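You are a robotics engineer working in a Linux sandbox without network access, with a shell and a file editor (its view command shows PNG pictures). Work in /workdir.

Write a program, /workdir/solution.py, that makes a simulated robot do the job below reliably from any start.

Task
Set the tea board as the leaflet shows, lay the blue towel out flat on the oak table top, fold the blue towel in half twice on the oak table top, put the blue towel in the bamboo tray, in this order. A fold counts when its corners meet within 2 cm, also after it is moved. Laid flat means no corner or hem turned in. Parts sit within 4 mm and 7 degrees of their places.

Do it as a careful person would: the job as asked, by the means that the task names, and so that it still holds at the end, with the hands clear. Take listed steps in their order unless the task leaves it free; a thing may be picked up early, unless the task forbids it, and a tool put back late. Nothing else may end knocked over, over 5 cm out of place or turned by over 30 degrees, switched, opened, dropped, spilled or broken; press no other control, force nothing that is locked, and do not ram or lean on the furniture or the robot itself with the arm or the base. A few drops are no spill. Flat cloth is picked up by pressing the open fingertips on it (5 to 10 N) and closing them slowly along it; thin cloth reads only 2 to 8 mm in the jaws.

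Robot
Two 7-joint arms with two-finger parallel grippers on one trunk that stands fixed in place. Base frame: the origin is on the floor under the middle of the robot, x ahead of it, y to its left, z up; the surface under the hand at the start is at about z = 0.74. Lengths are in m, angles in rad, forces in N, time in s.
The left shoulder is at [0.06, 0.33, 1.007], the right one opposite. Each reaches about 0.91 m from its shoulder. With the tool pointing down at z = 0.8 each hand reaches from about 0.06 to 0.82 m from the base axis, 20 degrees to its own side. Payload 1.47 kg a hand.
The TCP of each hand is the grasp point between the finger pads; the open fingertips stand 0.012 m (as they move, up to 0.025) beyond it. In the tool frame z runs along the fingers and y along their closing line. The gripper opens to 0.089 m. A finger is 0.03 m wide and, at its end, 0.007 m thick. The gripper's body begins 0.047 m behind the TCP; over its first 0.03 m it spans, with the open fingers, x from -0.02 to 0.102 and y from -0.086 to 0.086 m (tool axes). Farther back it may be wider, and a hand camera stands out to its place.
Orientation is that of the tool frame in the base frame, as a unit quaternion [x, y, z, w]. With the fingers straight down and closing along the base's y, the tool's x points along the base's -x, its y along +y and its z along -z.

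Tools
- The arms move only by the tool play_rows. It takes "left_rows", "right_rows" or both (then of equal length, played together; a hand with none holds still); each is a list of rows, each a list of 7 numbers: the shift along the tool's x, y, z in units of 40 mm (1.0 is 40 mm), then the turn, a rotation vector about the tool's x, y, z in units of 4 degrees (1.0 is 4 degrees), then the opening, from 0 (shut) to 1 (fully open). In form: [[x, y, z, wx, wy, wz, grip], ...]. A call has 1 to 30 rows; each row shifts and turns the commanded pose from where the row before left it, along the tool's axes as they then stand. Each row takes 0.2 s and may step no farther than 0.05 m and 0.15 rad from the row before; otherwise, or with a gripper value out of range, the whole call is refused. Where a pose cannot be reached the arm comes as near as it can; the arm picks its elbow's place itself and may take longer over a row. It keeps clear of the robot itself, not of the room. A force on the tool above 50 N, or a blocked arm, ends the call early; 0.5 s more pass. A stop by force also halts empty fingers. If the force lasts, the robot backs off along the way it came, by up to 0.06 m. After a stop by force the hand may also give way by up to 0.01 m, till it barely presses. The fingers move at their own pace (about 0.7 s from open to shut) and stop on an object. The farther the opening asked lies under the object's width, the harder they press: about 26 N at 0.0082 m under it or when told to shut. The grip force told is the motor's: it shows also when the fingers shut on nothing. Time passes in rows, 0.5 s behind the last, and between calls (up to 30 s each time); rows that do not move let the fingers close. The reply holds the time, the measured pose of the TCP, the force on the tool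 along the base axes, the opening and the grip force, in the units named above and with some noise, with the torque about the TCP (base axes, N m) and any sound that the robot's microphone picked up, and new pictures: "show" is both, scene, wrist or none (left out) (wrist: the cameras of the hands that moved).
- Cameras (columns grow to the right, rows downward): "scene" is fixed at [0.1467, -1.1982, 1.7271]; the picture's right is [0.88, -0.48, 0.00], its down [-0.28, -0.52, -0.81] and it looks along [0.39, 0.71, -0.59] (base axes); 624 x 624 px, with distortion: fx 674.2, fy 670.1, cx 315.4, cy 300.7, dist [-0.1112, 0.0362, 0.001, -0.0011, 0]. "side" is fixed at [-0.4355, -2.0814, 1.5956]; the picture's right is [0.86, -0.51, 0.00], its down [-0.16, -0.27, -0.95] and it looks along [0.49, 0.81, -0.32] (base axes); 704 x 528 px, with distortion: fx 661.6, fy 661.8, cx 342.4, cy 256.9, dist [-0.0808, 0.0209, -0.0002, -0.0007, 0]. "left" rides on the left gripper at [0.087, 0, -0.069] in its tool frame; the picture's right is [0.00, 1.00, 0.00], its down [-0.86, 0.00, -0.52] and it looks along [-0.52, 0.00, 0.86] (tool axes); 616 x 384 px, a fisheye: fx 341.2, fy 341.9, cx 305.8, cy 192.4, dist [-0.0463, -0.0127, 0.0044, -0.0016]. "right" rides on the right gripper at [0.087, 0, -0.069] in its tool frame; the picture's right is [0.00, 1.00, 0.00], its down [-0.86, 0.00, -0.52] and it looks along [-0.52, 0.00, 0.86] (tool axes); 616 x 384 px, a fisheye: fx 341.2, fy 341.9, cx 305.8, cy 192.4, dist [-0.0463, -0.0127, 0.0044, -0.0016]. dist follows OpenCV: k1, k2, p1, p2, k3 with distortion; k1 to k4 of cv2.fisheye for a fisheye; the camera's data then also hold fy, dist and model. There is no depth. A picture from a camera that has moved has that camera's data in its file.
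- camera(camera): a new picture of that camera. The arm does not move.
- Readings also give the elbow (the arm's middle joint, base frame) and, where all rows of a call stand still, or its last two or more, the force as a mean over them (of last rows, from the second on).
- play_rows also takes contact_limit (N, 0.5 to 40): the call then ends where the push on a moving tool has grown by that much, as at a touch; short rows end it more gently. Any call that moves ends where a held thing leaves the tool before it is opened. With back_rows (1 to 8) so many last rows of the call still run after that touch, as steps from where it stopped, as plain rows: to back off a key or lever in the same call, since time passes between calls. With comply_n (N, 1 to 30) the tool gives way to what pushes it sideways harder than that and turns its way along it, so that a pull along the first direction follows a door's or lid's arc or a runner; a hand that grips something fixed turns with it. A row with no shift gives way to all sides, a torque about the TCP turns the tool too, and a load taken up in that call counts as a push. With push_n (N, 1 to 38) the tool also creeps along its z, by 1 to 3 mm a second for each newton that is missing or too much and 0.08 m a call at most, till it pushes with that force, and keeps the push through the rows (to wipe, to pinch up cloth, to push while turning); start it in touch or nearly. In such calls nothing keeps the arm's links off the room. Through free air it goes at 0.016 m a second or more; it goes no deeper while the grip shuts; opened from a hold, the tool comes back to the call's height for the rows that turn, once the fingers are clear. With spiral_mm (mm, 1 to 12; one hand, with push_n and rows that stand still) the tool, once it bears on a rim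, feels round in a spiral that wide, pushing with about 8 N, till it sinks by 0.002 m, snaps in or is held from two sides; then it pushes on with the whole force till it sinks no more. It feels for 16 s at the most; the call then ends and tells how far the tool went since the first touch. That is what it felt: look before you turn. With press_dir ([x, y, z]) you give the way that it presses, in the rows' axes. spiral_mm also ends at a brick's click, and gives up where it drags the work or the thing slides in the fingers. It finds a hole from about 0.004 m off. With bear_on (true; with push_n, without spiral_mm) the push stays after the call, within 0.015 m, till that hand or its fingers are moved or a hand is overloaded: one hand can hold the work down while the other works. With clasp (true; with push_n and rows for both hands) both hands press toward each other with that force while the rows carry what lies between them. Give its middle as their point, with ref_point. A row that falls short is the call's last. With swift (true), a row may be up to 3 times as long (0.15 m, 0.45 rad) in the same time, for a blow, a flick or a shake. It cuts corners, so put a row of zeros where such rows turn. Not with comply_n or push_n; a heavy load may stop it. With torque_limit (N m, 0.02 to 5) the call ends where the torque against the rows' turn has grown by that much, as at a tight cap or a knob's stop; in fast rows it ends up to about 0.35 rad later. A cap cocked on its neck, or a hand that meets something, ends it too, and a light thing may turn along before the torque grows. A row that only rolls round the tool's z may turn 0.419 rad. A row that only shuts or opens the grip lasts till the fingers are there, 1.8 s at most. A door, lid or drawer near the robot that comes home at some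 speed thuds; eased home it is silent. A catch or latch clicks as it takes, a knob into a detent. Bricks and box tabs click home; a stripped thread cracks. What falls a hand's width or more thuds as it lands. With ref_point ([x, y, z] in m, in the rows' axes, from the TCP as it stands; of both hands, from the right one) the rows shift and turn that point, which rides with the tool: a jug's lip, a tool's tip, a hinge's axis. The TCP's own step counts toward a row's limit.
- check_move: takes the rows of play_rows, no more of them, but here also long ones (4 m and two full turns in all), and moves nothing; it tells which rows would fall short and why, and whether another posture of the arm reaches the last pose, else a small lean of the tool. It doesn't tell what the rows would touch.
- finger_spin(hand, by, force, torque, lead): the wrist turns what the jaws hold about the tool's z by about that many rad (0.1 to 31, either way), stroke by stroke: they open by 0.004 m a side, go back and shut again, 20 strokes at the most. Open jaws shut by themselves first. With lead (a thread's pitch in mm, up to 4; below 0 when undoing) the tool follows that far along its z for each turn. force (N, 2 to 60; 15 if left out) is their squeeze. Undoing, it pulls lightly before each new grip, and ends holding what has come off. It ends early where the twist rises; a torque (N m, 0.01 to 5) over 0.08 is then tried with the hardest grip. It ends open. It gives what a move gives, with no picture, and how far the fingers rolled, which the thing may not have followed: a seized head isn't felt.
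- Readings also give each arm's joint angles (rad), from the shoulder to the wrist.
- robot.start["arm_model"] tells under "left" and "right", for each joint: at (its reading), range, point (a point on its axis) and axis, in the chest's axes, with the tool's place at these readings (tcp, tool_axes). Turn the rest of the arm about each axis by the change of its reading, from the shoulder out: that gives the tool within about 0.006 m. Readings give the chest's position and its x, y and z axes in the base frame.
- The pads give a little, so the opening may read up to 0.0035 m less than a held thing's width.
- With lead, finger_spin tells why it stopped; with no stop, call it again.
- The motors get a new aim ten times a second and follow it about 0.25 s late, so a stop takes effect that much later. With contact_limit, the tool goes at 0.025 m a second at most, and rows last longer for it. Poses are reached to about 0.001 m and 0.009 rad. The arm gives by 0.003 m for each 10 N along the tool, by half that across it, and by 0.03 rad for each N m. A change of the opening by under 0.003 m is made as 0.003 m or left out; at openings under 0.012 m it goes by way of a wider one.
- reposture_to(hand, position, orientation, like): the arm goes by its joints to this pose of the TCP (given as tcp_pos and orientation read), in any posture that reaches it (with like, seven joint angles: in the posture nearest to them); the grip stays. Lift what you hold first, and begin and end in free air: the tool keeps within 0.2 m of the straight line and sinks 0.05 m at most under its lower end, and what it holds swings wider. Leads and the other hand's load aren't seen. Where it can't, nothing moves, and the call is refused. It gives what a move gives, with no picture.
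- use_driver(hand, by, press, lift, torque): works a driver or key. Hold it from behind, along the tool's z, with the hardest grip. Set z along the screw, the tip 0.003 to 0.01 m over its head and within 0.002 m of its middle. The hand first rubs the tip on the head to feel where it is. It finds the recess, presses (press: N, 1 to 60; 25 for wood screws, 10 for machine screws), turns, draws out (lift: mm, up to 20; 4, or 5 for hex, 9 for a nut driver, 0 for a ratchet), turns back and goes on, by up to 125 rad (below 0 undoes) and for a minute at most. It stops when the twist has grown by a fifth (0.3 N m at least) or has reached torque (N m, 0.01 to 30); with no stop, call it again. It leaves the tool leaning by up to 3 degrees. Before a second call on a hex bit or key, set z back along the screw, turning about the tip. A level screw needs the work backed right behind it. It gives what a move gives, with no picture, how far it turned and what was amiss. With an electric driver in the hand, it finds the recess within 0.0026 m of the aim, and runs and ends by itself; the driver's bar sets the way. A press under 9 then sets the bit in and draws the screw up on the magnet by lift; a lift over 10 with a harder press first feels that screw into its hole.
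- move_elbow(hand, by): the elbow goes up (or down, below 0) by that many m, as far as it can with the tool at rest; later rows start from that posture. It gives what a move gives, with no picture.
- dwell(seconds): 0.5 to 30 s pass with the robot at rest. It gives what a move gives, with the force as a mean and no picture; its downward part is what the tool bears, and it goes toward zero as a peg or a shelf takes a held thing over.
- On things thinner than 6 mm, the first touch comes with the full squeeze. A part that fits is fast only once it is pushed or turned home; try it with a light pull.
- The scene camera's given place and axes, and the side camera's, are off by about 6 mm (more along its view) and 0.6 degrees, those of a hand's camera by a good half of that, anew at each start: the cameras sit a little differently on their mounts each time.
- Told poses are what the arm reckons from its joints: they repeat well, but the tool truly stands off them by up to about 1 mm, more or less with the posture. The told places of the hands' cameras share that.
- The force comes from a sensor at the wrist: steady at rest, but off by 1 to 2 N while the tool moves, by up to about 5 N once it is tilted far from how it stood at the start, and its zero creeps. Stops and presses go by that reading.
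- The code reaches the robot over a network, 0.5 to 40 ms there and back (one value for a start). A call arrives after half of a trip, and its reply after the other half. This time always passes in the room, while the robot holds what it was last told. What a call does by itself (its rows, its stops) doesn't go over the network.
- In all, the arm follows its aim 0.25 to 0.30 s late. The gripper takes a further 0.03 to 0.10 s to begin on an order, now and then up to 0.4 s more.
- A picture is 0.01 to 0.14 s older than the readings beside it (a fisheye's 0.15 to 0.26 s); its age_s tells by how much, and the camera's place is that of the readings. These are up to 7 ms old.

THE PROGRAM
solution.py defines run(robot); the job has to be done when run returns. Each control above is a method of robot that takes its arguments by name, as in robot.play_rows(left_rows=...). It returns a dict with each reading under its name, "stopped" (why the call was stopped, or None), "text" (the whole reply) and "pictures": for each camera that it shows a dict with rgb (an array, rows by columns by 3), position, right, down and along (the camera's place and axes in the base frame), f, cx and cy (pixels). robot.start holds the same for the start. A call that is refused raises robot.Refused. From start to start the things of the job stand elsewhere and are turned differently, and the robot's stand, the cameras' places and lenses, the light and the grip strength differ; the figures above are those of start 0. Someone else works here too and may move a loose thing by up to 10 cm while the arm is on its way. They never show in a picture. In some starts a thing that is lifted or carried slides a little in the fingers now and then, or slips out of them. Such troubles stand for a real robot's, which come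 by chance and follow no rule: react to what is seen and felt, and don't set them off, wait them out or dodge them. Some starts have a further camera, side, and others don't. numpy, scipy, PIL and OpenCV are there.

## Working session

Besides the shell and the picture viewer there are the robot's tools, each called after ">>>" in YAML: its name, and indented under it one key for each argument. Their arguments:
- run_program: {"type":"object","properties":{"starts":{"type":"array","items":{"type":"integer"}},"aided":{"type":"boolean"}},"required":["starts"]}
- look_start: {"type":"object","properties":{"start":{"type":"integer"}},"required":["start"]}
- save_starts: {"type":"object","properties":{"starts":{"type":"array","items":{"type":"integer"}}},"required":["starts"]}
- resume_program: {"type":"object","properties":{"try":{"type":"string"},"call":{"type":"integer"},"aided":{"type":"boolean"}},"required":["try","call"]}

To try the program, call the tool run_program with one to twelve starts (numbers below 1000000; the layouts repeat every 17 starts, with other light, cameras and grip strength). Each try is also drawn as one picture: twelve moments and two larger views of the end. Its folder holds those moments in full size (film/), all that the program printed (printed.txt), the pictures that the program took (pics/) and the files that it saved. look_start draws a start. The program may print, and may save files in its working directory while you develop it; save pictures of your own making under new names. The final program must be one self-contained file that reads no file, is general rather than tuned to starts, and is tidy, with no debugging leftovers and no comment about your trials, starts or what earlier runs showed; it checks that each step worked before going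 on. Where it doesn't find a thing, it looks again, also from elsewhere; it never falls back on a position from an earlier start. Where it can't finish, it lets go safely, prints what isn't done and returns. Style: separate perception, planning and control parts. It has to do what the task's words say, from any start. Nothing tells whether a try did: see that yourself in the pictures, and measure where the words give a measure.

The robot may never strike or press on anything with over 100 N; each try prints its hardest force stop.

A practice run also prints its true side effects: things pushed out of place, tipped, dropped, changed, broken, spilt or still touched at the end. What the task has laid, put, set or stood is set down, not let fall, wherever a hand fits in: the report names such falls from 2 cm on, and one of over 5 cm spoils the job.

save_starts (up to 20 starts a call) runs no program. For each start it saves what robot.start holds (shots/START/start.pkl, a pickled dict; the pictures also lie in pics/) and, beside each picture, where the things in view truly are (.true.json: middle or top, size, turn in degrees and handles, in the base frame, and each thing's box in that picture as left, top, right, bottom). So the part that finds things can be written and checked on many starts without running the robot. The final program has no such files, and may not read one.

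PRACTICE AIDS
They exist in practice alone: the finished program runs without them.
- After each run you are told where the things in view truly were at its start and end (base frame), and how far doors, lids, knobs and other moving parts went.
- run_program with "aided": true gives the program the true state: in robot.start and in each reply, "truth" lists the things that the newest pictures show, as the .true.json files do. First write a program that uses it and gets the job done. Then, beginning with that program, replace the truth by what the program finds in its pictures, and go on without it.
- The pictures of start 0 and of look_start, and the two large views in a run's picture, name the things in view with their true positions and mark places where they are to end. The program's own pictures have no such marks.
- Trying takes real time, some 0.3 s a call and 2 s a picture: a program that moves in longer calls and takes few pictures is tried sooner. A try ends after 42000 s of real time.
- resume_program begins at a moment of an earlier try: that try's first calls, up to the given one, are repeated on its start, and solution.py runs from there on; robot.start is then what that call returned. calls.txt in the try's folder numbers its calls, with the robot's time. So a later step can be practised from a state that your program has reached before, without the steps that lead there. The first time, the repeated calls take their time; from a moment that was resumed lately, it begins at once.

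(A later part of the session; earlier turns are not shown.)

```bash
cd /workdir && cat dev/exp24.py dev/exp23.py dev/wrap.py
```

```text
RUN = int(os.getcwd().split('/')[-1].split('_')[0]) if os.getcwd().split('/')[-1][:3].isdigit() else 0
class RimLay(Lay):
    LEANS = (0.0, 0.0, 0.0, 0.0, 0.0, 0.2, 0.7, 1.0)
    SLANTS = (0.0,) * 8
    def track(self):
        free, last = self.length - self.held, self.length / 2 - self.held
        first = last - free - self.slide
        stops = ((first, free + 0.045), (first + 0.02, free + 0.022), (first + 0.055, free + 0.009), (first + 0.085, free), (first + 0.12, free - 0.013),
                 (first + 0.147, free - 0.034), (last - 0.022, 0.05), (last, 0.014))
        return np.array([at(self.middle + ahead * heading(self.way), height) for ahead, height in stops])
def side_view(towel, point, out, tag, hand='right', distance=0.3, tilt=0.0):
    st = towel.station; yaw0 = wrap(out + math.pi)
    for k in (0, -1, 1):
        pose = looking_at(at(point, towel.z + 0.02), distance, yaw0 + 2 * math.pi * k, tilt)
        if allowed_yaw(hand, pose.p, pose.yaw) == pose.yaw:
            st.travel({hand: pose}, {hand: MAX_OPENING}, rest=2, ceiling=0.15); return snap(st, hand, tag)
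def trial(towel, spy, v):
    st, H, A, z = towel.station, towel.hands, towel.arms, towel.z
    towel.look(); cloth = towel.cloth
    wall = max(tray_walls(towel.tray), key=lambda w: heading(w.way)[1]); out = heading(wall.way - math.pi / 2)
    middle = wall.foot + (v['over'] - SIDE / 2) * heading(wall.way) + v['shift'] * out
    if v['sense'] > 0: lay = RimLay(SIDE / 2, 0.028, FOLD_LEAN, middle=middle, way=wall.way - math.pi / 2, over_rim='left')
    else: lay = Lay(SIDE / 2, 0.028, v['lean'], middle=middle, way=wall.way + math.pi / 2, over_rim='left')
    plans = []
    for edge in (0, 1):
        lines = [cloth.frame.between(edge, share) for share in (0.085, 0.915)]
        right, left = sorted((Hold(cloth.halfway(a, b), angle_of(b - a), 0.044) for a, b in lines), key=lambda hold: hold.point[1])
        if arms_apart({"left": left.point, "right": right.point}) > 0.13:
            turn = wrap(angle_of(lay.across()) - angle_of(left.point - right.point))
            plans.append((plan_grasp({"right": right, "left": left}, towel.around, H.yaws(), turn), lay))
    grasp, lay = best_plan(plans); print('PLAN', grasp, lay, wall)
    H.approach(grasp); H.pinch(grasp)
    towel.hang_and_lay(grasp, lay, 0.11); snap(st, 'left', 'laid')
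    H.let_go(lay.way); towel.place = lay.middle; towel.look(0.002); snap(st, 'right', 'look')
    print('FOLD1', worst(spy, True))
    cloth = towel.cloth; F = cloth.frame; e = F.facing(wall.way); C = np.roll(F.corners, -e, 0)
    near = cloth.view.slide_to(at(C[:2], z + 0.004), z + 0.027)[:, :2].mean(0); far = C[2:].mean(0)
    way = angle_of(near - far); over = (near - wall.foot) @ heading(wall.way)
    print('STRIP', near, far, 'length', norm(near - far), 'way', math.degrees(way), 'over', over)
    across = left_of(heading(way)); spine_side = np.sign(across @ heading(lay.way)) * across
    end = Wall(near - over * heading(way) + v['aside'] * spine_side, way); far = far + v['aside'] * spine_side; hand = 'left'; yaw = way + math.pi / 2
    pose = end.scoop_pose(end.way_under()[0] + z * UP, yaw, end.SCOOP_OPENING)
    st.travel({hand: pose, 'right': st.home('right', H.ASIDE)}, {hand: end.SCOOP_OPENING}, rest=1, ceiling=0.15); snap(st, hand, 'over')
    H.scoop(hand, end); snap(st, hand, 'scooped')
    held = over - 0.005
    stops = ((0.225, 0.065, 0.55), (0.19, 0.1, 0.25), (0.14, 0.115, -0.1), (0.085, 0.105, -0.45), (0.035, 0.07, -0.65), (0.007, 0.035, -0.7), (0.0, 0.016, -0.7))
    way3 = np.array([at(far + (held + u) * heading(way), z + h) for u, h, _ in stops]); leans = [-l * heading(way) for _, _, l in stops]
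    for a, b, tag in ((0, 3, 'up'), (3, 5, 'across'), (5, 7, 'down')):
        H.carry(way3[a:b], leans=leans[a:b], speed=0.1, rest=1); snap(st, hand, tag)
    H.let_go(way + math.pi); snap(st, hand, 'released')
    towel.place = far + SIDE / 4 * heading(way); towel.look(0.004); snap(st, 'right', 'look'); print('FOLD2', worst(spy))
    # press the loop
    far = far - v['aside'] * spine_side
    press = Hold(far + 0.133 * heading(way), way + math.pi / 2, 0.08)
    g = Grasp({hand: press}, {hand: way}, 0, 0); H.approach(g); snap(st, hand, 'abovepress')
    pose = press.pose(g.yaws[hand], z); H.hands = [hand]
    A.go(hand, pose.shifted(0.003 * UP), speed=0.025, contact_limit=6); snap(st, hand, 'pressing'); H.lift_off(); snap(st, hand, 'pressed')
    towel.look(0.004); snap(st, 'right', 'look'); print('PRESSED', worst(spy))
    cloth = towel.cloth; F = cloth.frame; e = F.facing(way); C = np.roll(F.corners, -e, 0); nose = C[:2].mean(0); way = angle_of(nose - C[2:].mean(0))
    hold = Hold(nose + v['paside'] * spine_side - (v['inset'] + v['open'] / 2) * heading(way), way + math.pi, v['open'], v['tilt'], v['push'])
    g = Grasp({hand: hold}, {hand: way + math.pi / 2}, 0, 0); H.approach(g); snap(st, hand, 'abovenose')
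    H.touch_down({hand: hold.pose(g.yaws[hand], z)}); snap(st, hand, 'touched')
    A.jaws({hand: 0.0}, rows=round(hold.opening / 0.005), before=6, after=1, push_n=hold.push, shifts={hand: at(-v['pinned'] * (hold.opening - 0.008) / 2 * heading(way), 0.0)}); snap(st, hand, 'pinched')
    A.jaws({hand: 0.0}, rows=3, after=1, shifts={hand: 0.0004 * hold.push * UP})
    held = 0.005; t = H.middle()[:2]
    pts = np.vstack([at(t + 0.01 * heading(way), 0.03), wall.places((-0.03, 0.06), (0.02, 0.065), (TRAY_HALF + 0.005 + SIDE / 4 - 0.05, 0.05), (TRAY_HALF + 0.005 + SIDE / 4 - 0.025, TRAY_FLOOR + 0.012))]) + z * UP
    H.carry(pts[:3], speed=0.08, rest=1); snap(st, hand, 'overwall')
    H.carry(pts[3:], speed=0.08, rest=1); snap(st, hand, 'in')
    H.let_go(); towel.place = towel.tray.middle; towel.look(0.009); snap(st, 'right', 'look'); print('STOWED', worst(spy))
VARIANTS = [dict(over=0.03, shift=0.025, sense=1, aside=0.0, paside=0.02, inset=0.009, open=0.04, tilt=0.0, push=22, pinned=1.0)]
def run(robot):
    spy = Spy(robot)
    if 'mock' in os.getcwd():
        st = Station(spy); spy.station = st; tea = TeaSet(st); MOCK_TEA(tea); towel = Towel(st, tea)
    else: st, tea, towel = load_state('/workdir/runs/033_start1574/state/151.pkl', spy)
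    spy.cloth = True; watch(towel, spy)
    try:
        v = VARIANTS[(RUN - 34) % len(VARIANTS)]; print('VARIANT', v)
        trial(towel, spy, v)
    except Exception as e:
        print(traceback.format_exc()); builtins.print('FAILED', repr(e))
    print('real', time.time() - T0)
BUDGET = 3300
def run(robot):
    spy = Spy(robot); st = Station(spy); spy.station = st
    tea = TeaSet(st); mock = 'mock' in os.getcwd()
    try:
        if mock: MOCK_TEA(tea)
        else: tea.run()
        print('RESULT', tea_errors(spy.truth), 'real', time.time() - T0)
        spy.cloth = True
        towel = Towel(st, tea); watch(towel, spy); H = towel.hands
        k = START // 17; S = {'n': 0}
        SECOND['holds'] = [[(0.018, 0.052, 10), (0.07, 0.04, 14)], [(0.055, 0.054, 15)], [(0.018, 0.052, 10), (0.07, 0.04, 14)], [(0.04, 0.054, 14), (0.072, 0.04, 0)]][k % 4]
        print('VARIANT', SECOND['holds'])
        look, lay_anew = towel.look, towel.lay_anew
        def limited(*a):
            if time.time() - T0 > BUDGET + 900 * (towel.stage in ('1', '2', '3')): raise Unfinished('time')
            return look(*a)
        towel.look = limited
        def anew(*a):
            S['n'] += 1; print('LAY', S['n'], 'v'); towel.stage = 's' if towel.cloth.area > 0.55 * SIDE ** 2 else ''
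            r = lay_anew(*a); towel.stage = ''
            return r
        towel.lay_anew = anew
        def seen(tag):
            print('    ' + tag, {h: towel.arms.opening(h) for h in H.hands}, towel_text(spy))
            if tag == 'shifted': snap(st, H.hands[0], '2shifted')
        H.seen = seen
        def after(name, tag):
            f = getattr(H, name)
            def g(*a, **kw):
                r = f(*a, **kw)
                if towel.stage in ('1', '2'): [snap(st, h, towel.stage + tag) for h in H.hands]
                return r
            setattr(H, name, g)
        towel.stage = ''
        after('pinch', 'pinched'); after('shift_grip', 'taken'); after('hang', 'hung'); after('lay_down', 'laid')
        def step(name, stage, tag, size):
            f = getattr(towel, name)
            def g():
                if stage == '1': print('SPREAD call', spy.n, towel_text(spy))
                towel.stage = stage; ok = f(); towel.stage = ''
                print(tag, ok, worst(spy, stage == '1'), 'call', spy.n, 'misfit %.1f' % (1000 * towel.cloth.misfit(size, SIDE / 2)), towel_text(spy))
                t = spy.towel()
                if stage != '1' and t and not mock and towel.cloth.area < 0.4 * SIDE ** 2:
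                    C = np.median(np.array(t['own_corners'])[:, :2], 0); out = angle_of(C - towel.cloth.middle)
                    close_up(towel, C, stage + 'corner', 0.13, -0.45, out)
                    st.look_from('right', looking_at(at(towel.cloth.middle, st.z), 0.26, angle_of(towel.cloth.middle - SHOULDER['right'][:2]) - math.pi, 0.7)); print('   SNAP', stage + 'near', sorted(_glob.glob('pics/*.png'))[-1])
                return ok
            setattr(towel, name, g)
        step('fold_once', '1', 'FOLD1', SIDE); step('fold_again', '2', 'FOLD2', SIDE / 2); step('stow', '3', 'STOWED', SIDE / 2)
        while True:
            towel.run(); print('DONE real', time.time() - T0)
            if mock or time.time() - T0 > BUDGET - 1000: break
            towel.loosen()
    except Exception as e:
        print(traceback.format_exc() if not isinstance(e, Unfinished) else ''); print('FAILED', repr(e))
    print('real', time.time() - T0)

import os, time, json, pickle, glob as _glob, traceback, builtins
T0 = time.time()
START = int(os.getcwd().split('start')[-1].split('_')[0]) if 'start' in os.getcwd() else -1
np.set_printoptions(suppress=True, precision=4, linewidth=200)
def print(*a):
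    with open('log.txt', 'a') as f: builtins.print(*a, file=f)
class Spy:
    def __init__(s, robot):
        s.r = robot; s.start = robot.start; s.Refused = robot.Refused; s.n = 0; s.last = robot.start; s.truth = robot.start.get('truth'); s.station = None; s.cloth = False
    def __getattr__(s, name):
        def call(**kw):
            s.n += 1
            try: r = getattr(s.r, name)(**kw)
            except s.Refused as e:
                print('REFUSED', s.n, name, e); raise
            if r.get('truth'): s.truth = r['truth']
            who = [f.name for f in traceback.extract_stack()[:-1] if f.name not in ('call', 'play', 'move', 'go', '<module>', 'run', '<listcomp>')][-3:]
            if name == 'camera' and kw['camera'] in ('scene', 'side'):
                pass
            elif name == 'camera':
                f = sorted(_glob.glob('pics/*.png'))[-1]
                h = kw['camera']
                json.dump({'opening': s.last.get(h + '_opening'), 'tcp': s.last.get(h + '_tcp_pos'), 'quat': s.last.get(h + '_orientation'), 'truth': r.get('truth'), 'who': who, 'call': s.n,
                           'mount': list(s.station.mounts[h]) if s.station and h in s.station.mounts else None, 'z': s.station.z if s.station else 0.74}, open(f[:-4] + '.meta', 'w'))
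                with open('trace.txt', 'a') as o: o.write('%d camera %s %s\n' % (s.n, f, '/'.join(who)))
            elif 'time' in r:
                s.last = r
                line = '%d t=%.1f real=%.0f %s %s' % (s.n, r['time'], time.time() - T0, '/'.join(who), (r['stopped'] or '')[:110])
                for h in ('left', 'right'):
                    if h + '_rows' in kw or kw.get('hand') == h:
                        line += ' | %s %s F%s op%.4f M%s ff%.0f q %s' % (h[0], r[h + '_tcp_pos'], r[h + '_force'], r[h + '_opening'], r[h + '_moment'], r[h + '_finger_force'], ' '.join('%.1f' % q for q in r[h + '_joint angles']))
                extra = [l for l in r['text'].split('\n') if not l.startswith(('left_', 'right_', 'chest', 'time', 'left joints', 'right joints', 'stopped'))]
                if extra and name != 'move_elbow': line += ' !! ' + ' '.join(extra)[:200]
                t = s.towel()
                if t and s.cloth: line += '\n        towel %s open %.2f top %.3f' % (t['own_corners'], t['lies_open'], t['top_z'])
                with open('trace.txt', 'a') as o: o.write(line + '\n')
            return r
        return call
    def towel(s):
        for t in s.truth or []:
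            if 'towel' in t['name']: return t
def tea_errors(truth):
    get = lambda n: [t for t in truth if t['name'] == n]
    if not get('tea board'): return 'no board'
    b = get('tea board')[0]; B = Board(at(b['centre'][:2], 0.74), math.radians(b['yaw'])); out = []
    for n in ('clay teapot', 'tea infuser', 'teapot lid'):
        for t in get(n): out.append('%s %.1f z%.3f t%s' % (n[-3:], 1000 * norm(np.array(t['centre'][:2]) - B.point(POT_SEAT)[:2]), t['foot_top_z'][0], t['tilt']) + (' yaw%d' % np.degrees(wrap(math.radians(t['yaw'] - b['yaw']))) if 'clay' in n else ''))
    for t in get('tea cup'): out.append('cup %.1f z%.3f t%s' % (1000 * min(norm(np.array(t['centre'][:2]) - B.point(s)[:2]) for s in CUP_SEATS), t['foot_top_z'][0], t['tilt']))
    return ' | '.join(out)
def save_state(towel, spy):
    st, tea = towel.station, towel.tea
    os.makedirs('state', exist_ok=True)
    pickle.dump({'mounts': st.mounts, 'top': st.table.top, 'seen': st.table.seen, 'oak': st.table.oak, 'other': st.table.other, 'spine': towel.spine, 'yaw': dict(st.arms.yaw), 'grip': dict(st.arms.grip), 'board': (tea.board.middle, tea.board.yaw),
                 'placed': [(t.kind.name, t.foot, t.spout) for t in tea.placed], 'tray': towel.tray and (towel.tray.middle, towel.tray.yaw), 'place': towel.place,
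                 'last': {k: v for k, v in spy.last.items() if k not in ('pictures', 'truth')}}, open('state/%d.pkl' % spy.n, 'wb'))
def load_state(path, spy):
    d = pickle.load(open(path, 'rb')); spy.start = spy.last = {**d['last'], **{k: v for k, v in spy.start.items() if k != 'stopped'}}
    st = Station(spy); spy.station = st; tea = TeaSet(st)
    st.mounts = d['mounts']; st.table.top, st.table.seen = d['top'], d['seen']; st.arms.yaw, st.arms.grip = d['yaw'], d['grip']
    tea.board = Board(*d['board']); tea.placed = [Thing({k.name: k for k in (POT, INFUSER, LID, CUP)}[n], f, 1.0, s) for n, f, s in d['placed']]
    towel = Towel(st, tea); towel.tray = d['tray'] and Tray(*d['tray']); towel.place = d['place']
    st.table.oak, st.table.other = d.get('oak', d['top'] * 1.0), d.get('other', (d['seen'] & ~d['top']) * 1.0); towel.spine = d.get('spine', 0.0)
    return st, tea, towel
def towel_text(spy):
    t = spy.towel()
    if not t: return 'no truth'
    C = np.array(t['own_corners']); d = lambda i, j: 1000 * norm(C[i] - C[j])
    return 'open %.2f top %.3f  d01 %.0f d12 %.0f d23 %.0f d30 %.0f d02 %.0f d13 %.0f %s' % (t['lies_open'], t['top_z'], d(0, 1), d(1, 2), d(2, 3), d(3, 0), d(0, 2), d(1, 3), C.round(3).tolist())
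def snap(st, hand, tag):
    st.view(hand); print('   SNAP', tag, sorted(_glob.glob('pics/*.png'))[-1], st.arms.opening(hand), towel_text(st.robot))
def watch(towel, spy):
    look, take, H = towel.look, towel.take, towel.hands
    def looked(*a):
        look(*a); c = towel.cloth; save_state(towel, spy); F = c.frame
        print('LOOK call %d t %.0f real %.0f area %.2f whole %d open %d flat %d %s |' % (spy.n, spy.last['time'], time.time() - T0, c.area / SIDE ** 2, c.whole, c.is_open(), c.is_flat(),
              'sides %s gaps %s rag %.0f' % (np.round(F.sides * 1000).astype(int), np.round(F.gaps * 1000).astype(int), F.ragged * 1000) if F else ''), towel_text(spy))
    def taken(grasp):
        text = {h: (k.point.round(3).tolist(), round(math.degrees(k.way)), round(float(grasp.yaws[h]), 2)) for h, k in grasp.holds.items()}
        ok = take(grasp)
        print('  TAKE', ok, 'turn %.2f merit %.3f' % (grasp.turn, grasp.merit), text)
        return ok
    def logged(obj, name, text):
        f = getattr(obj, name)
        def g(*a, **kw):
            r = f(*a, **kw); print('   ', name, r, text(*a)); return r
        setattr(obj, name, g)
    towel.look, towel.take = looked, taken
    ops = lambda *a: '%s call %d' % ({h: towel.arms.opening(h) for h in H.hands}, spy.n)
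    logged(H, 'smooth', lambda g: '%s %s' % ({h: (k.point.round(3).tolist(), round(math.degrees(k.way))) for h, k in g.holds.items()}, towel_text(spy)))
    logged(H, 'hang', lambda lay, *a: 'lay %s way %d merit %.3f slide %.3f %s' % (lay.middle.round(3), math.degrees(lay.way), lay.merit, lay.slide, towel_text(spy)))
    logged(H, 'lay_down', lambda *a: towel_text(spy))
    logged(H, 'draw', lambda *a: towel_text(spy))
    logged(H, 'smooth_hem', lambda g: '%s %s' % ({h: (k.point.round(3).tolist(), round(math.degrees(k.way))) for h, k in g.holds.items()}, towel_text(spy)))
    for name in ('pinch', 'scoop', 'shift_grip'): logged(H, name, ops)
    logged(towel, 'still_there', lambda *a: '')
def worst(spy, pairs=False):
    t = spy.towel()
    if not t: return -1
    C = np.array(t['own_corners']); D = 1000 * np.linalg.norm(C[:, None] - C, axis=-1)
    return round(min(max(D[0, 1], D[2, 3]), max(D[1, 2], D[0, 3])) if pairs else D.max(), 1)
def close_up(towel, point, tag, distance=0.14, tilt=-0.35, out=None):
    """dev: the right (or left) camera looks at a point from the side that out names"""
    st = towel.station; best = None
    for hand in SHOULDER:
        for turn in (0, 0.4, -0.4, 0.8, -0.8):
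            for k in (-1, 0, 1):
                yaw = wrap(out + math.pi + turn) + 2 * math.pi * k
                pose = looking_at(at(point, towel.z + 0.005), distance, yaw, tilt)
                if allowed_yaw(hand, pose.p, yaw) == yaw and 0.3 < arm_stretch(hand, pose) < 0.62 and hand_room(pose, MAX_OPENING, towel.around.clutter) > 0.008:
                    cost = abs(turn) + 0.3 * (hand == 'left') + 0.02 * abs(yaw - st.arms.pose(hand).yaw)
                    if best is None or cost < best[0]: best = (cost, hand, pose)
    if best is None: return print('   no close-up', tag)
    _, hand, pose = best
    st.travel({hand: pose, OTHER[hand]: st.home(OTHER[hand], 0.22)}, {hand: MAX_OPENING}, rest=2, ceiling=0.15); snap(st, hand, tag)
```

```bash
cd /workdir && cat parts/10_geometry.py parts/40_plan.py parts/50_control.py parts/60_station.py parts/25_tray_sight.py
```

```text
# ---------------------------------------------------------------- geometry

TOOL_DOWN = np.diag([-1.0, 1.0, -1.0])
CAMERA_IN_TOOL = np.array([0.087, 0.0, -0.069])
CAMERA_TILT = 0.543                 # between the hand camera's axis and the fingers
CAMERA_AXES = np.array([[0.0, 1.0, 0.0], [-math.cos(CAMERA_TILT), 0.0, -math.sin(CAMERA_TILT)],
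                        [-math.sin(CAMERA_TILT), 0.0, math.cos(CAMERA_TILT)]])      # right, down, along
MAX_OPENING = 0.089
SHOULDER = {"left": np.array([0.06, 0.33, 1.007]), "right": np.array([0.06, -0.33, 1.007])}
OTHER = {"left": "right", "right": "left"}
UP = np.array([0.0, 0.0, 1.0])


def norm(v):
    return float(np.linalg.norm(v))


def unit(v):
    return np.asarray(v, float) / max(norm(v), 1e-9)


def heading(angle):
    return np.array([math.cos(angle), math.sin(angle)])


def angle_of(v):
    return math.atan2(v[1], v[0])


def left_of(v):
    return np.array([-v[1], v[0]])


def wrap(angle, period=2 * math.pi):
    return (angle + period / 2) % period - period / 2


def turned(points, angle):
    c, s = math.cos(angle), math.sin(angle)
    return np.asarray(points, float) @ np.array([[c, s], [-s, c]])


def at(xy, z):
    """Points of the plane, lifted to the height z."""
    xy = np.asarray(xy, float)[..., :2]
    return np.concatenate([xy, np.broadcast_to(z, xy.shape[:-1])[..., None]], -1)


@dataclass
class Pose:
    """A tool pose. With no lean the fingers point down; yaw is not wrapped.

    At yaw 0 the jaws close along y and the camera is on the robot's side.
    lean is the way that the fingers swing out, its length the angle.
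    """
    p: np.ndarray
    yaw: float
    lean: np.ndarray = field(default_factory=lambda: np.zeros(2))

    @property
    def axes(self):
        swing = Rotation.from_rotvec([self.lean[1], -self.lean[0], 0.0])
        return (swing * Rotation.from_euler("z", self.yaw)).as_matrix() @ TOOL_DOWN

    @staticmethod
    def from_axes(p, axes, yaw_near):
        lean = unit(axes[:2, 2]) * math.acos(np.clip(-axes[2, 2], -1, 1))
        twist = Pose(p, 0.0, lean).axes.T @ axes
        yaw = -math.atan2(twist[1, 0], twist[0, 0])
        return Pose(np.array(p, float), yaw_near + wrap(yaw - yaw_near), lean)

    def toward(self, other, t):
        return Pose(self.p + t * (other.p - self.p), self.yaw + t * (other.yaw - self.yaw),
                    self.lean + t * (other.lean - self.lean))

    def at_height(self, z):
        return replace(self, p=at(self.p, z))

    def shifted(self, by):
        return replace(self, p=self.p + by)


def finger_reach(opening):
    """How far the fingertips stand beyond the TCP; they swing out as they close."""
    return float(np.interp(opening, [0.0, 0.03, 0.05, 0.07, MAX_OPENING], [0.025, 0.0248, 0.0228, 0.0185, 0.012]))


# ---------------------------------------------------------------- planning: room for the hand

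EASY_STRETCH, FULL_STRETCH = 0.6, 0.635


def body_points(thing):
    """Points on a part's outside."""
    kind, rim = thing.kind, spokes(20)
    if kind is POT:
        line = np.vstack([SPOUT_LINE + [0.004, 0.003], (HANDLE_LINE + [0.004, 0.003]) * [-1, 1]])
        levels = ((0.035, 0.012), (0.043, 0.025), (0.041, 0.042), (0.032, 0.064), (0.015, 0.064))
        extra = [at(line[:, :1] * heading(thing.spout), line[:, 1])]
    elif kind is LID:
        levels, extra = ((0.029, 0.009), (0.018, 0.015), (0.007, 0.032)), []
    else:
        levels = [(kind.radius, kind.height * share) for share in (0.4, 0.7, 1.0)] + [(0.012, kind.height)]
        extra = []
    return thing.foot + np.vstack([at(rim * radius, z) for radius, z in levels] + extra)


def board_points(board):
    local = plane_grid(-BOARD_SIZE / 2, BOARD_SIZE / 2 + 0.001, 0.01295).reshape(-1, 2)
    rings = [board.point(seat + spokes(20) * outer, RING_TOP) for seat, _, outer in RINGS]
    return np.vstack([board.point(local)] + rings)


def hand_boxes(opening):
    """The hand as boxes (low and high corner) in the tool's frame, for its side toward +y."""
    tip, half = finger_reach(opening), opening / 2
    return np.array([[[-0.015, half, tip - 0.014], [0.015, half + 0.007, tip]],
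                     [[-0.015, half, tip - 0.036], [0.015, half + 0.011, tip - 0.014]],
                     [[-0.018, half, -0.047], [0.018, half + 0.03, tip - 0.036]],
                     [[-0.02, 0.0, -0.08], [0.04, max(0.06, half + 0.042), -0.047]],
                     [[0.04, 0.0, -0.12], [0.112, 0.027, -0.047]],
                     [[-0.07, 0.0, -0.26], [0.06, 0.06, -0.08]]])


def hand_room(pose, opening, clutter):
    """The least distance between the hand and any of the points."""
    local = (clutter[np.linalg.norm(clutter[:, :2] - pose.p[:2], axis=1) < 0.22] - pose.p) @ pose.axes
    local[:, 1] = abs(local[:, 1])
    boxes = hand_boxes(opening)
    outside = np.maximum(boxes[:, 0] - local[:, None], local[:, None] - boxes[:, 1])
    gaps = np.linalg.norm(np.maximum(outside, 0), axis=-1) + np.minimum(outside.max(-1), 0)
    return float(gaps.min(initial=0.1))


def yaw_range(hand, place):
    """The yaws that the last joint allows with some to spare, over a place."""
    bearing = angle_of(place[:2] - SHOULDER[hand][:2])
    return (bearing - 6.0, bearing - 0.2) if hand == "right" else (bearing + 0.2, bearing + 6.0)


def allowed_yaw(hand, place, wish):
    return float(np.clip(wish, *yaw_range(hand, place)))


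def wrist_allows(hand, pose):
    """Leaning uses up some of the last joint's range."""
    low, high = yaw_range(hand, pose.p)
    return low <= pose.yaw - norm(pose.lean) and pose.yaw + norm(pose.lean) <= high


def easy_posture(hand, pose, swing=0.0):
    """Rough joint angles for a pose, with the elbow up or swung outward, and no joint near its end."""
    bearing, stretch = angle_of(pose.p[:2] - SHOULDER[hand][:2]), arm_stretch(hand, pose)
    mirror = 1 if hand == "right" else -1
    return [mirror * bearing + 0.7 * swing, 3.6 * stretch - 1.5, -swing, 3.6 - 3.7 * stretch, -swing, 1.2,
            float(np.clip(mirror * (bearing - pose.yaw) - math.pi + 0.6 * swing, -2.9, 2.9))]


def arm_stretch(hand, pose):
    """How far the wrist is from the shoulder; the arm is straight at about 0.65."""
    along = pose.axes[:, 2]
    flange = pose.p - 0.247 * along - SHOULDER[hand]
    return norm(flange - 0.076 * unit(flange - (flange @ along) * along))


def within_reach(hand, pose):
    """The pose, drawn in toward the shoulder if the arm would be too straight there."""
    for _ in range(3):
        pose = pose.shifted(at(unit(SHOULDER[hand][:2] - pose.p[:2]), 0.0) * max(0.0, arm_stretch(hand, pose) - FULL_STRETCH))
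    return pose


def looking_at(target, distance, yaw, tilt=CAMERA_TILT):
    """The pose from which the camera has the target in its middle; with the full tilt, from above."""
    pose = Pose(np.zeros(3), yaw, -heading(yaw) * tilt)
    return replace(pose, p=target - pose.axes @ (distance * CAMERA_AXES[2] + CAMERA_IN_TOOL))


# ---------------------------------------------------------------- planning: moving a part

def approach_opening(kind):
    return min(MAX_OPENING, kind.grip_width + (0.02 if kind is LID else 0.012))


def holding(kind, foot, yaw):
    return Pose(foot + UP * (kind.grip_height + finger_reach(kind.grip_width)), yaw)


def plan_grip(hand, thing, seat, spout, clutter, yaw_now):
    """The yaws at which to take a part and to set it on its seat."""
    kind, opening = thing.kind, approach_opening(thing.kind)

    def options(foot, yaws):
        low, high = yaw_range(hand, foot)
        return [(yaw, min(0.012, hand_room(holding(kind, foot, yaw), opening, clutter)))
                for yaw in yaws if low <= yaw <= high]

    if kind is POT:
        askew = np.radians([0, -12, 12, -24, 24, -36, 36])
        yaws = (np.arange(-3, 4)[:, None] * math.pi + askew).ravel()
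        pairs = [(a, b) for a in options(thing.foot, wrap(thing.spout) + yaws) for b in options(seat, wrap(spout) + yaws)
                 if abs(wrap((b[0] - a[0]) - (spout - thing.spout))) < 0.01]
    else:
        yaws = np.radians(np.arange(-400, 401, 10))
        pairs = itertools.product(options(thing.foot, yaws), options(seat, yaws))

    def merit(pair):
        (take, room), (put, room_after) = pair
        askew = abs(wrap(take - thing.spout, math.pi)) if kind is POT else 0.0
        return (2000 * min(room, room_after) + 500 * (room + room_after) - 20 * askew
                - abs(put - take) - 0.7 * abs(take - yaw_now))

    (take, _), (put, _) = max(pairs, key=merit)
    return take, put


def plan_carry(start, end, radius, clutter, surface):
    """A way for a part's foot that keeps low, over the table and round things rather than over them,
    but leaves room for the part to slide a little in the fingers."""
    def height(a, b):
        span = b[:2] - a[:2]
        share = np.clip((clutter[:, :2] - a[:2]) @ span / max(span @ span, 1e-9), 0, 1)
        near = np.linalg.norm(clutter[:, :2] - a[:2] - share[:, None] * span, axis=1) < radius
        return max(start[2], clutter[near, 2].max(initial=0.0)) + 0.022

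    def cost(way):
        legs = list(zip(way, way[1:]))
        return sum(norm(b[:2] - a[:2]) * (0.001 + height(a, b) - start[2]) for a, b in legs) + 0.0005 * len(legs)

    inland = ndimage.binary_erosion(surface, np.ones((17, 17)))[::5, ::5]
    stops = MAP_GRID[::5, ::5][inland]
    detour = np.linalg.norm(stops - start[:2], axis=1) + np.linalg.norm(stops - end[:2], axis=1)
    stops = stops[detour < norm(end[:2] - start[:2]) + 0.2]
    way = min([[start, end]] + [[start, at(stop, 0.0), end] for stop in stops], key=cost)
    heights = [height(a, b) for a, b in zip(way, way[1:])]
    heights[-1] = max(heights[-1], end[2])
    points = []
    for a, b, z in zip(way, way[1:], heights):
        points += [at(a, z), at(b, z)]
    return points


def keep_clear(poses, opening, clutter):
    """Raises the level legs of a way until the hand has room all along them."""
    for i, (a, b) in enumerate(zip(poses, poses[1:])):
        if norm((b.p - a.p)[:2]) < 0.01:
            continue
        for _ in range(8):
            if all(hand_room(a.toward(b, t), opening, clutter) > 0.004 for t in np.linspace(0, 1, 16)):
                break
            a, b = a.shifted(0.01 * UP), b.shifted(0.01 * UP)
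        poses[i], poses[i + 1] = a, b
    return poses


# ---------------------------------------------------------------- control

class Arms:
    """Turns poses into rows, and keeps the newest readings."""

    ROW_TIME = 0.2
    ROW_TURN = 0.145

    def __init__(self, robot):
        self.robot = robot
        self.reading = robot.start
        self.yaw = {"left": 0.0, "right": 0.0}
        self.grip = {hand: min(1.0, self.opening(hand) / MAX_OPENING) for hand in self.yaw}

    def pose(self, hand):
        axes = Rotation.from_quat(self.reading[hand + "_orientation"]).as_matrix()
        return Pose.from_axes(self.reading[hand + "_tcp_pos"], axes, self.yaw[hand])

    def opening(self, hand):
        return self.reading[hand + "_opening"]

    def force(self, hand):
        return np.array(self.reading[hand + "_force"])

    def move(self, paths, speed=0.22, openings=None, rest=0, **options):
        """Takes the hands through their waypoints together; True if nothing stopped them."""
        tracks = {hand: [self.pose(hand)] for hand in paths}
        for goals in zip(*paths.values()):
            legs = [(tracks[hand][-1], goal) for hand, goal in zip(paths, goals)]
            count = max(self._rows_needed(a, b, speed) for a, b in legs)
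            for hand, (a, b) in zip(paths, legs):
                tracks[hand] += [a.toward(b, (i + 1) / count) for i in range(count)]
        for hand, width in (openings or {}).items():
            self.grip[hand] = float(np.clip(width / MAX_OPENING, 0, 1))
        tracks = {hand: track + track[-1:] * rest for hand, track in tracks.items()}
        grips = {hand: [self.grip[hand]] * (len(track) - 1) for hand, track in tracks.items()}
        return self.play(tracks, grips, **options)

    def go(self, hand, *waypoints, opening=None, **options):
        openings = None if opening is None else {hand: opening}
        return self.move({hand: waypoints}, openings=openings, **options)

    def jaws(self, openings, rows=1, before=0, after=0, shifts=None, **options):
        """Changes the openings evenly over some rows, while the hands rest or move by their shifts."""
        tracks, grips = {}, {}
        for hand, width in openings.items():
            first, last = self.grip[hand], float(np.clip(width / MAX_OPENING, 0, 1))
            shares = np.clip(np.arange(-before, rows + after + 1) / rows, 0, 1)
            grips[hand] = [float(np.clip(first + share * (last - first), 0, 1)) for share in shares[1:]]
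            tracks[hand] = [self.pose(hand).shifted(share * (shifts[hand] if shifts else 0.0)) for share in shares]
            self.grip[hand] = last
        return self.play(tracks, grips, **options)

    def play(self, tracks, grips, **options):
        """Plays tracks of poses. Where an arm falls short, it tries again with its elbow raised."""
        done, total, setbacks = 0, len(next(iter(grips.values()))), 0
        while done < total:
            end = min(done + 30, total)
            rows = {hand + "_rows": [self._row(a, b, grip) for a, b, grip in
                                     zip(track[done:end], track[done + 1:], grips[hand][done:])]
                    for hand, track in tracks.items()}
            unhindered = self._call(self.robot.play_rows, **rows, **options)
            reached = {hand: self._follow(hand, track, done, end) for hand, track in tracks.items()}
            if not unhindered:
                return False
            short = [hand for hand in tracks if hand + " hand out of reach" in self.reading["text"]]
            if short:
                setbacks += 1
                if setbacks > 2:
                    return False
                for hand in short:
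                    self.raise_elbow(hand, 0.0)
                end = min(min(reached.values()), total - 1)
                if not self._rejoin({hand: track[end] for hand, track in tracks.items()}):
                    return False
            done = end
        return True

    def raise_elbow(self, hand, leeway=0.13):
        """Turning the hand makes the elbow drift sideways and down; this brings it back."""
        if abs(self.elbow_outward(hand)) > leeway:
            self._call(self.robot.move_elbow, hand=hand, by=0.25)

    def elbow_outward(self, hand):
        """How far the elbow is beside the line from the shoulder to the wrist, away from the trunk."""
        pose = self.pose(hand)
        wrist = pose.p - 0.247 * pose.axes[:, 2] - SHOULDER[hand]
        elbow = np.array(self.reading[hand + "_elbow"]) - SHOULDER[hand]
        return math.copysign(1, SHOULDER[hand][1]) * elbow[:2] @ left_of(unit(wrist[:2]))

    def wound_up(self, hand):
        return max(abs(angle) for angle in self.reading[hand + "_joint angles"][0:5:2]) > 2.2

    def reposture(self, hand, pose, swing=0.0):
        """Goes to a pose in free air by the joints, into an easy posture."""
        arrived = self._call(self.robot.reposture_to, hand=hand, position=pose.p.tolist(),
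                             orientation=Rotation.from_matrix(pose.axes).as_quat().tolist(), like=easy_posture(hand, pose, swing))
        if arrived:
            self.yaw[hand] = pose.yaw
        return arrived

    def _call(self, control, **arguments):
        """True if a call ran to its end. One that is refused may have been broken off, so the readings are renewed."""
        try:
            self.reading = control(**arguments)
        except self.robot.Refused:
            self.reading = self.robot.dwell(seconds=0.5)
            return False
        return not self.reading["stopped"]

    def _follow(self, hand, track, first, last):
        """The index of the pose that the hand has come to; it also tells the yaw's whole turns."""
        here = self.pose(hand)
        index = min(range(last, first - 1, -1),
                    key=lambda i: norm(track[i].p - here.p) + 0.1 * abs(wrap(track[i].yaw - here.yaw)))
        self.yaw[hand] = track[index].yaw
        return index

    def _rejoin(self, poses):
        rows = {}
        for hand, goal in poses.items():
            steps = [self.pose(hand).toward(goal, t) for t in np.linspace(0, 1, 5)]
            rows[hand + "_rows"] = [self._row(a, b, self.grip[hand]) for a, b in zip(steps, steps[1:])]
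        return self._call(self.robot.play_rows, **rows) and "out of reach" not in self.reading["text"]

    def _rows_needed(self, a, b, speed):
        turn = abs(b.yaw - a.yaw) + norm(b.lean - a.lean)
        return max(1, math.ceil(norm(b.p - a.p) / (speed * self.ROW_TIME) - 0.02), math.ceil(turn / self.ROW_TURN))

    @staticmethod
    def _row(a, b, grip):
        shift = a.axes.T @ (b.p - a.p) / 0.04
        turn = Rotation.from_matrix(a.axes.T @ b.axes).as_rotvec() / math.radians(4)
        return [float(v) for v in (*shift, *turn, grip)]


# ---------------------------------------------------------------- the robot at its table

class Unfinished(Exception):
    """A step that could not be done."""


class Station:
    """The arms, their cameras and what is known of the table."""

    TRAVEL = 0.2            # height over the table at which an empty hand is above everything

    def __init__(self, robot):
        self.robot = robot
        self.arms = Arms(robot)
        self.mounts = {"left": np.zeros(6), "right": np.zeros(6)}
        self.z = 0.74
        self.table = TableMap()

    def view(self, hand):
        picture = self.robot.camera(camera=hand)["pictures"][hand]
        return View(picture, self.arms.pose(hand), self.arms.opening(hand), self.mounts[hand])

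    def travel(self, poses, openings=None, rest=0, ceiling=None):
        """Moves empty hands to poses, by way of a height that clears the things on the table."""
        level = self.z + (ceiling or self.TRAVEL)
        for hand in filter(self.arms.wound_up, poses):
            self.unwind(hand)
        for _ in range(2):
            starts = {hand: self.arms.pose(hand) for hand in poses}
            far = any(norm((pose.p - starts[hand].p)[:2]) > 0.02 or abs(pose.yaw - starts[hand].yaw) > 0.2
                      for hand, pose in poses.items())
            stops = [stop for stop in (starts, poses) if far and min(pose.p[2] for pose in stop.values()) < level - 0.005]
            ways = {hand: [stop[hand].at_height(max(level, stop[hand].p[2])) for stop in stops] + [pose]
                    for hand, pose in poses.items()}
            ways = {hand: [within_reach(hand, pose) for pose in way] for hand, way in ways.items()}
            if self.arms.move(ways, speed=0.24, openings=openings, rest=rest):
                for hand in poses:
                    self.arms.raise_elbow(hand)
                return True
            for hand in poses:
                self.unwind(hand)
        return False

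    def unwind(self, hand):
        """Draws an empty hand back into free air and gives its arm an easy posture there."""
        here, home = self.arms.pose(hand), self.home(hand)
        level, out = max(here.p[2], self.z + self.TRAVEL), (here.p - SHOULDER[hand])[:2]
        if not self.arms.go(hand, within_reach(hand, here.at_height(level))) and norm(out) < 0.36:
            roomier = Pose(at(SHOULDER[hand][:2] + 0.36 * unit(out), self.arms.pose(hand).p[2] + 0.02), home.yaw)
            if self.arms.go(hand, roomier, speed=0.025, contact_limit=4):
                self.arms.go(hand, roomier.at_height(level))
        self.arms.go(hand, replace(self.arms.pose(hand), p=(here.p + home.p) / 2).at_height(home.p[2]))
        self.arms.reposture(hand, home)

    def swing_elbow_out(self, hand):
        """Close to its shoulder, a hand only gets down to the table with the elbow away from the trunk."""
        here = self.arms.pose(hand)
        if norm((here.p - SHOULDER[hand])[:2]) < NEAREST and self.arms.elbow_outward(hand) < 0.02:
            high = here.at_height(self.z + self.TRAVEL)
            if self.arms.go(hand, high) and self.arms.reposture(hand, high, swing=0.45):
                self.arms.go(hand, here, rest=2)

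    def home(self, hand, aside=0.0):
        place = np.array([0.36, SHOULDER[hand][1] + math.copysign(aside, SHOULDER[hand][1]), self.z + 0.3])
        return Pose(place, allowed_yaw(hand, place, self.arms.pose(hand).yaw))

    def look_from(self, hand, pose, opening=None, ceiling=None):
        self.travel({hand: pose}, None if opening is None else {hand: opening}, rest=2, ceiling=ceiling)
        return self.view(hand)

# ---------------------------------------------------------------- perception: the tray

TRAY_HALF, TRAY_RIM, TRAY_FLOOR = 0.1, 0.022, 0.005


@dataclass
class Tray:
    middle: np.ndarray
    yaw: float
    quality: float = 0.0

    def rim(self, count=30):
        """Points along the middle of the rim, and the ways out from them."""
        outs = np.repeat(turned(spokes(4), self.yaw), count, axis=0)
        along = np.tile(np.linspace(-1, 1, count), 4)[:, None] * turned(outs, math.pi / 2)
        return self.middle + TRAY_HALF * (outs + along), outs

    def beyond(self, points):
        """How far points lie outside the rim; negative inside."""
        return np.max(abs(turned(np.asarray(points)[..., :2] - self.middle, -self.yaw)), -1) - TRAY_HALF


def rim_contrast(view, points, outs, z):
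    """How much lighter wood is at points than beside them, where a wall would face the camera."""
    toward = np.sign(np.sum((view.place[:2] - points) * outs, -1, keepdims=True))
    (top, seen), (wall, seen_too) = (view.sample(at(points + toward * outs * by, z + TRAY_RIM)) for by in (0.0, 0.0055))
    wooden = (np.minimum(top[..., 2], wall[..., 2]) > -0.14) & (np.maximum(top[..., 1], wall[..., 1]) < 0.11)
    usable = seen & seen_too & (np.minimum(top[..., 2], wall[..., 2]) > -0.3)
    return np.tanh((top[..., 0] - wall[..., 0]) / 0.15) * (wooden & usable), usable


def fit_tray(view, tray, z, least=30):
    """Measures a tray near where it was; its quality is the share of the rim in view that fits."""
    def contrast(values):
        return rim_contrast(view, *Tray(values[:2], values[2]).rim(), z)

    guess = np.array([*tray.middle, tray.yaw])
    values = optimize.minimize(lambda v: 50 * norm((v - guess) * [1, 1, 0.1]) - contrast(v)[0].sum(), guess, method="Nelder-Mead",
                               options={"initial_simplex": guess + np.vstack([np.zeros(3), np.diag([0.003, 0.003, 0.02])]),
                                        "xatol": 2e-4, "fatol": 0.05}).x
    found, usable = contrast(values)
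    return Tray(values[:2], values[2], float(np.sum(found > 0.25) / max(usable.sum(), least)))


def find_tray(view, z):
    """The tray, if most of it is in the picture."""
    step = 0.003
    grid = plane_grid(view.place[:2] - 0.55, view.place[:2] + 0.55, step)
    patch = plane_grid((-0.141, -0.141), (0.142, 0.142), step)
    candidates = []
    for yaw in np.radians(np.arange(-45, 45, 3.75)):
        score = 0.0
        for out in turned(np.eye(2), yaw):
            lines = (abs(abs(patch @ out) - TRAY_HALF) < 0.6 * step) & (abs(patch @ left_of(out)) < TRAY_HALF)
            contrast = rim_contrast(view, grid, out, z)[0].astype(np.float32)
            score = score + cv2.filter2D(contrast, -1, (lines / lines.sum()).astype(np.float32), borderType=cv2.BORDER_CONSTANT)
        i, j = np.unravel_index(np.argmax(score), score.shape)
        candidates.append(Tray(grid[i, j], yaw, score[i, j] / 2))
    best = fit_tray(view, max(candidates, key=lambda tray: tray.quality), z, 85)
    return best if best.quality > 0.75 else None
```

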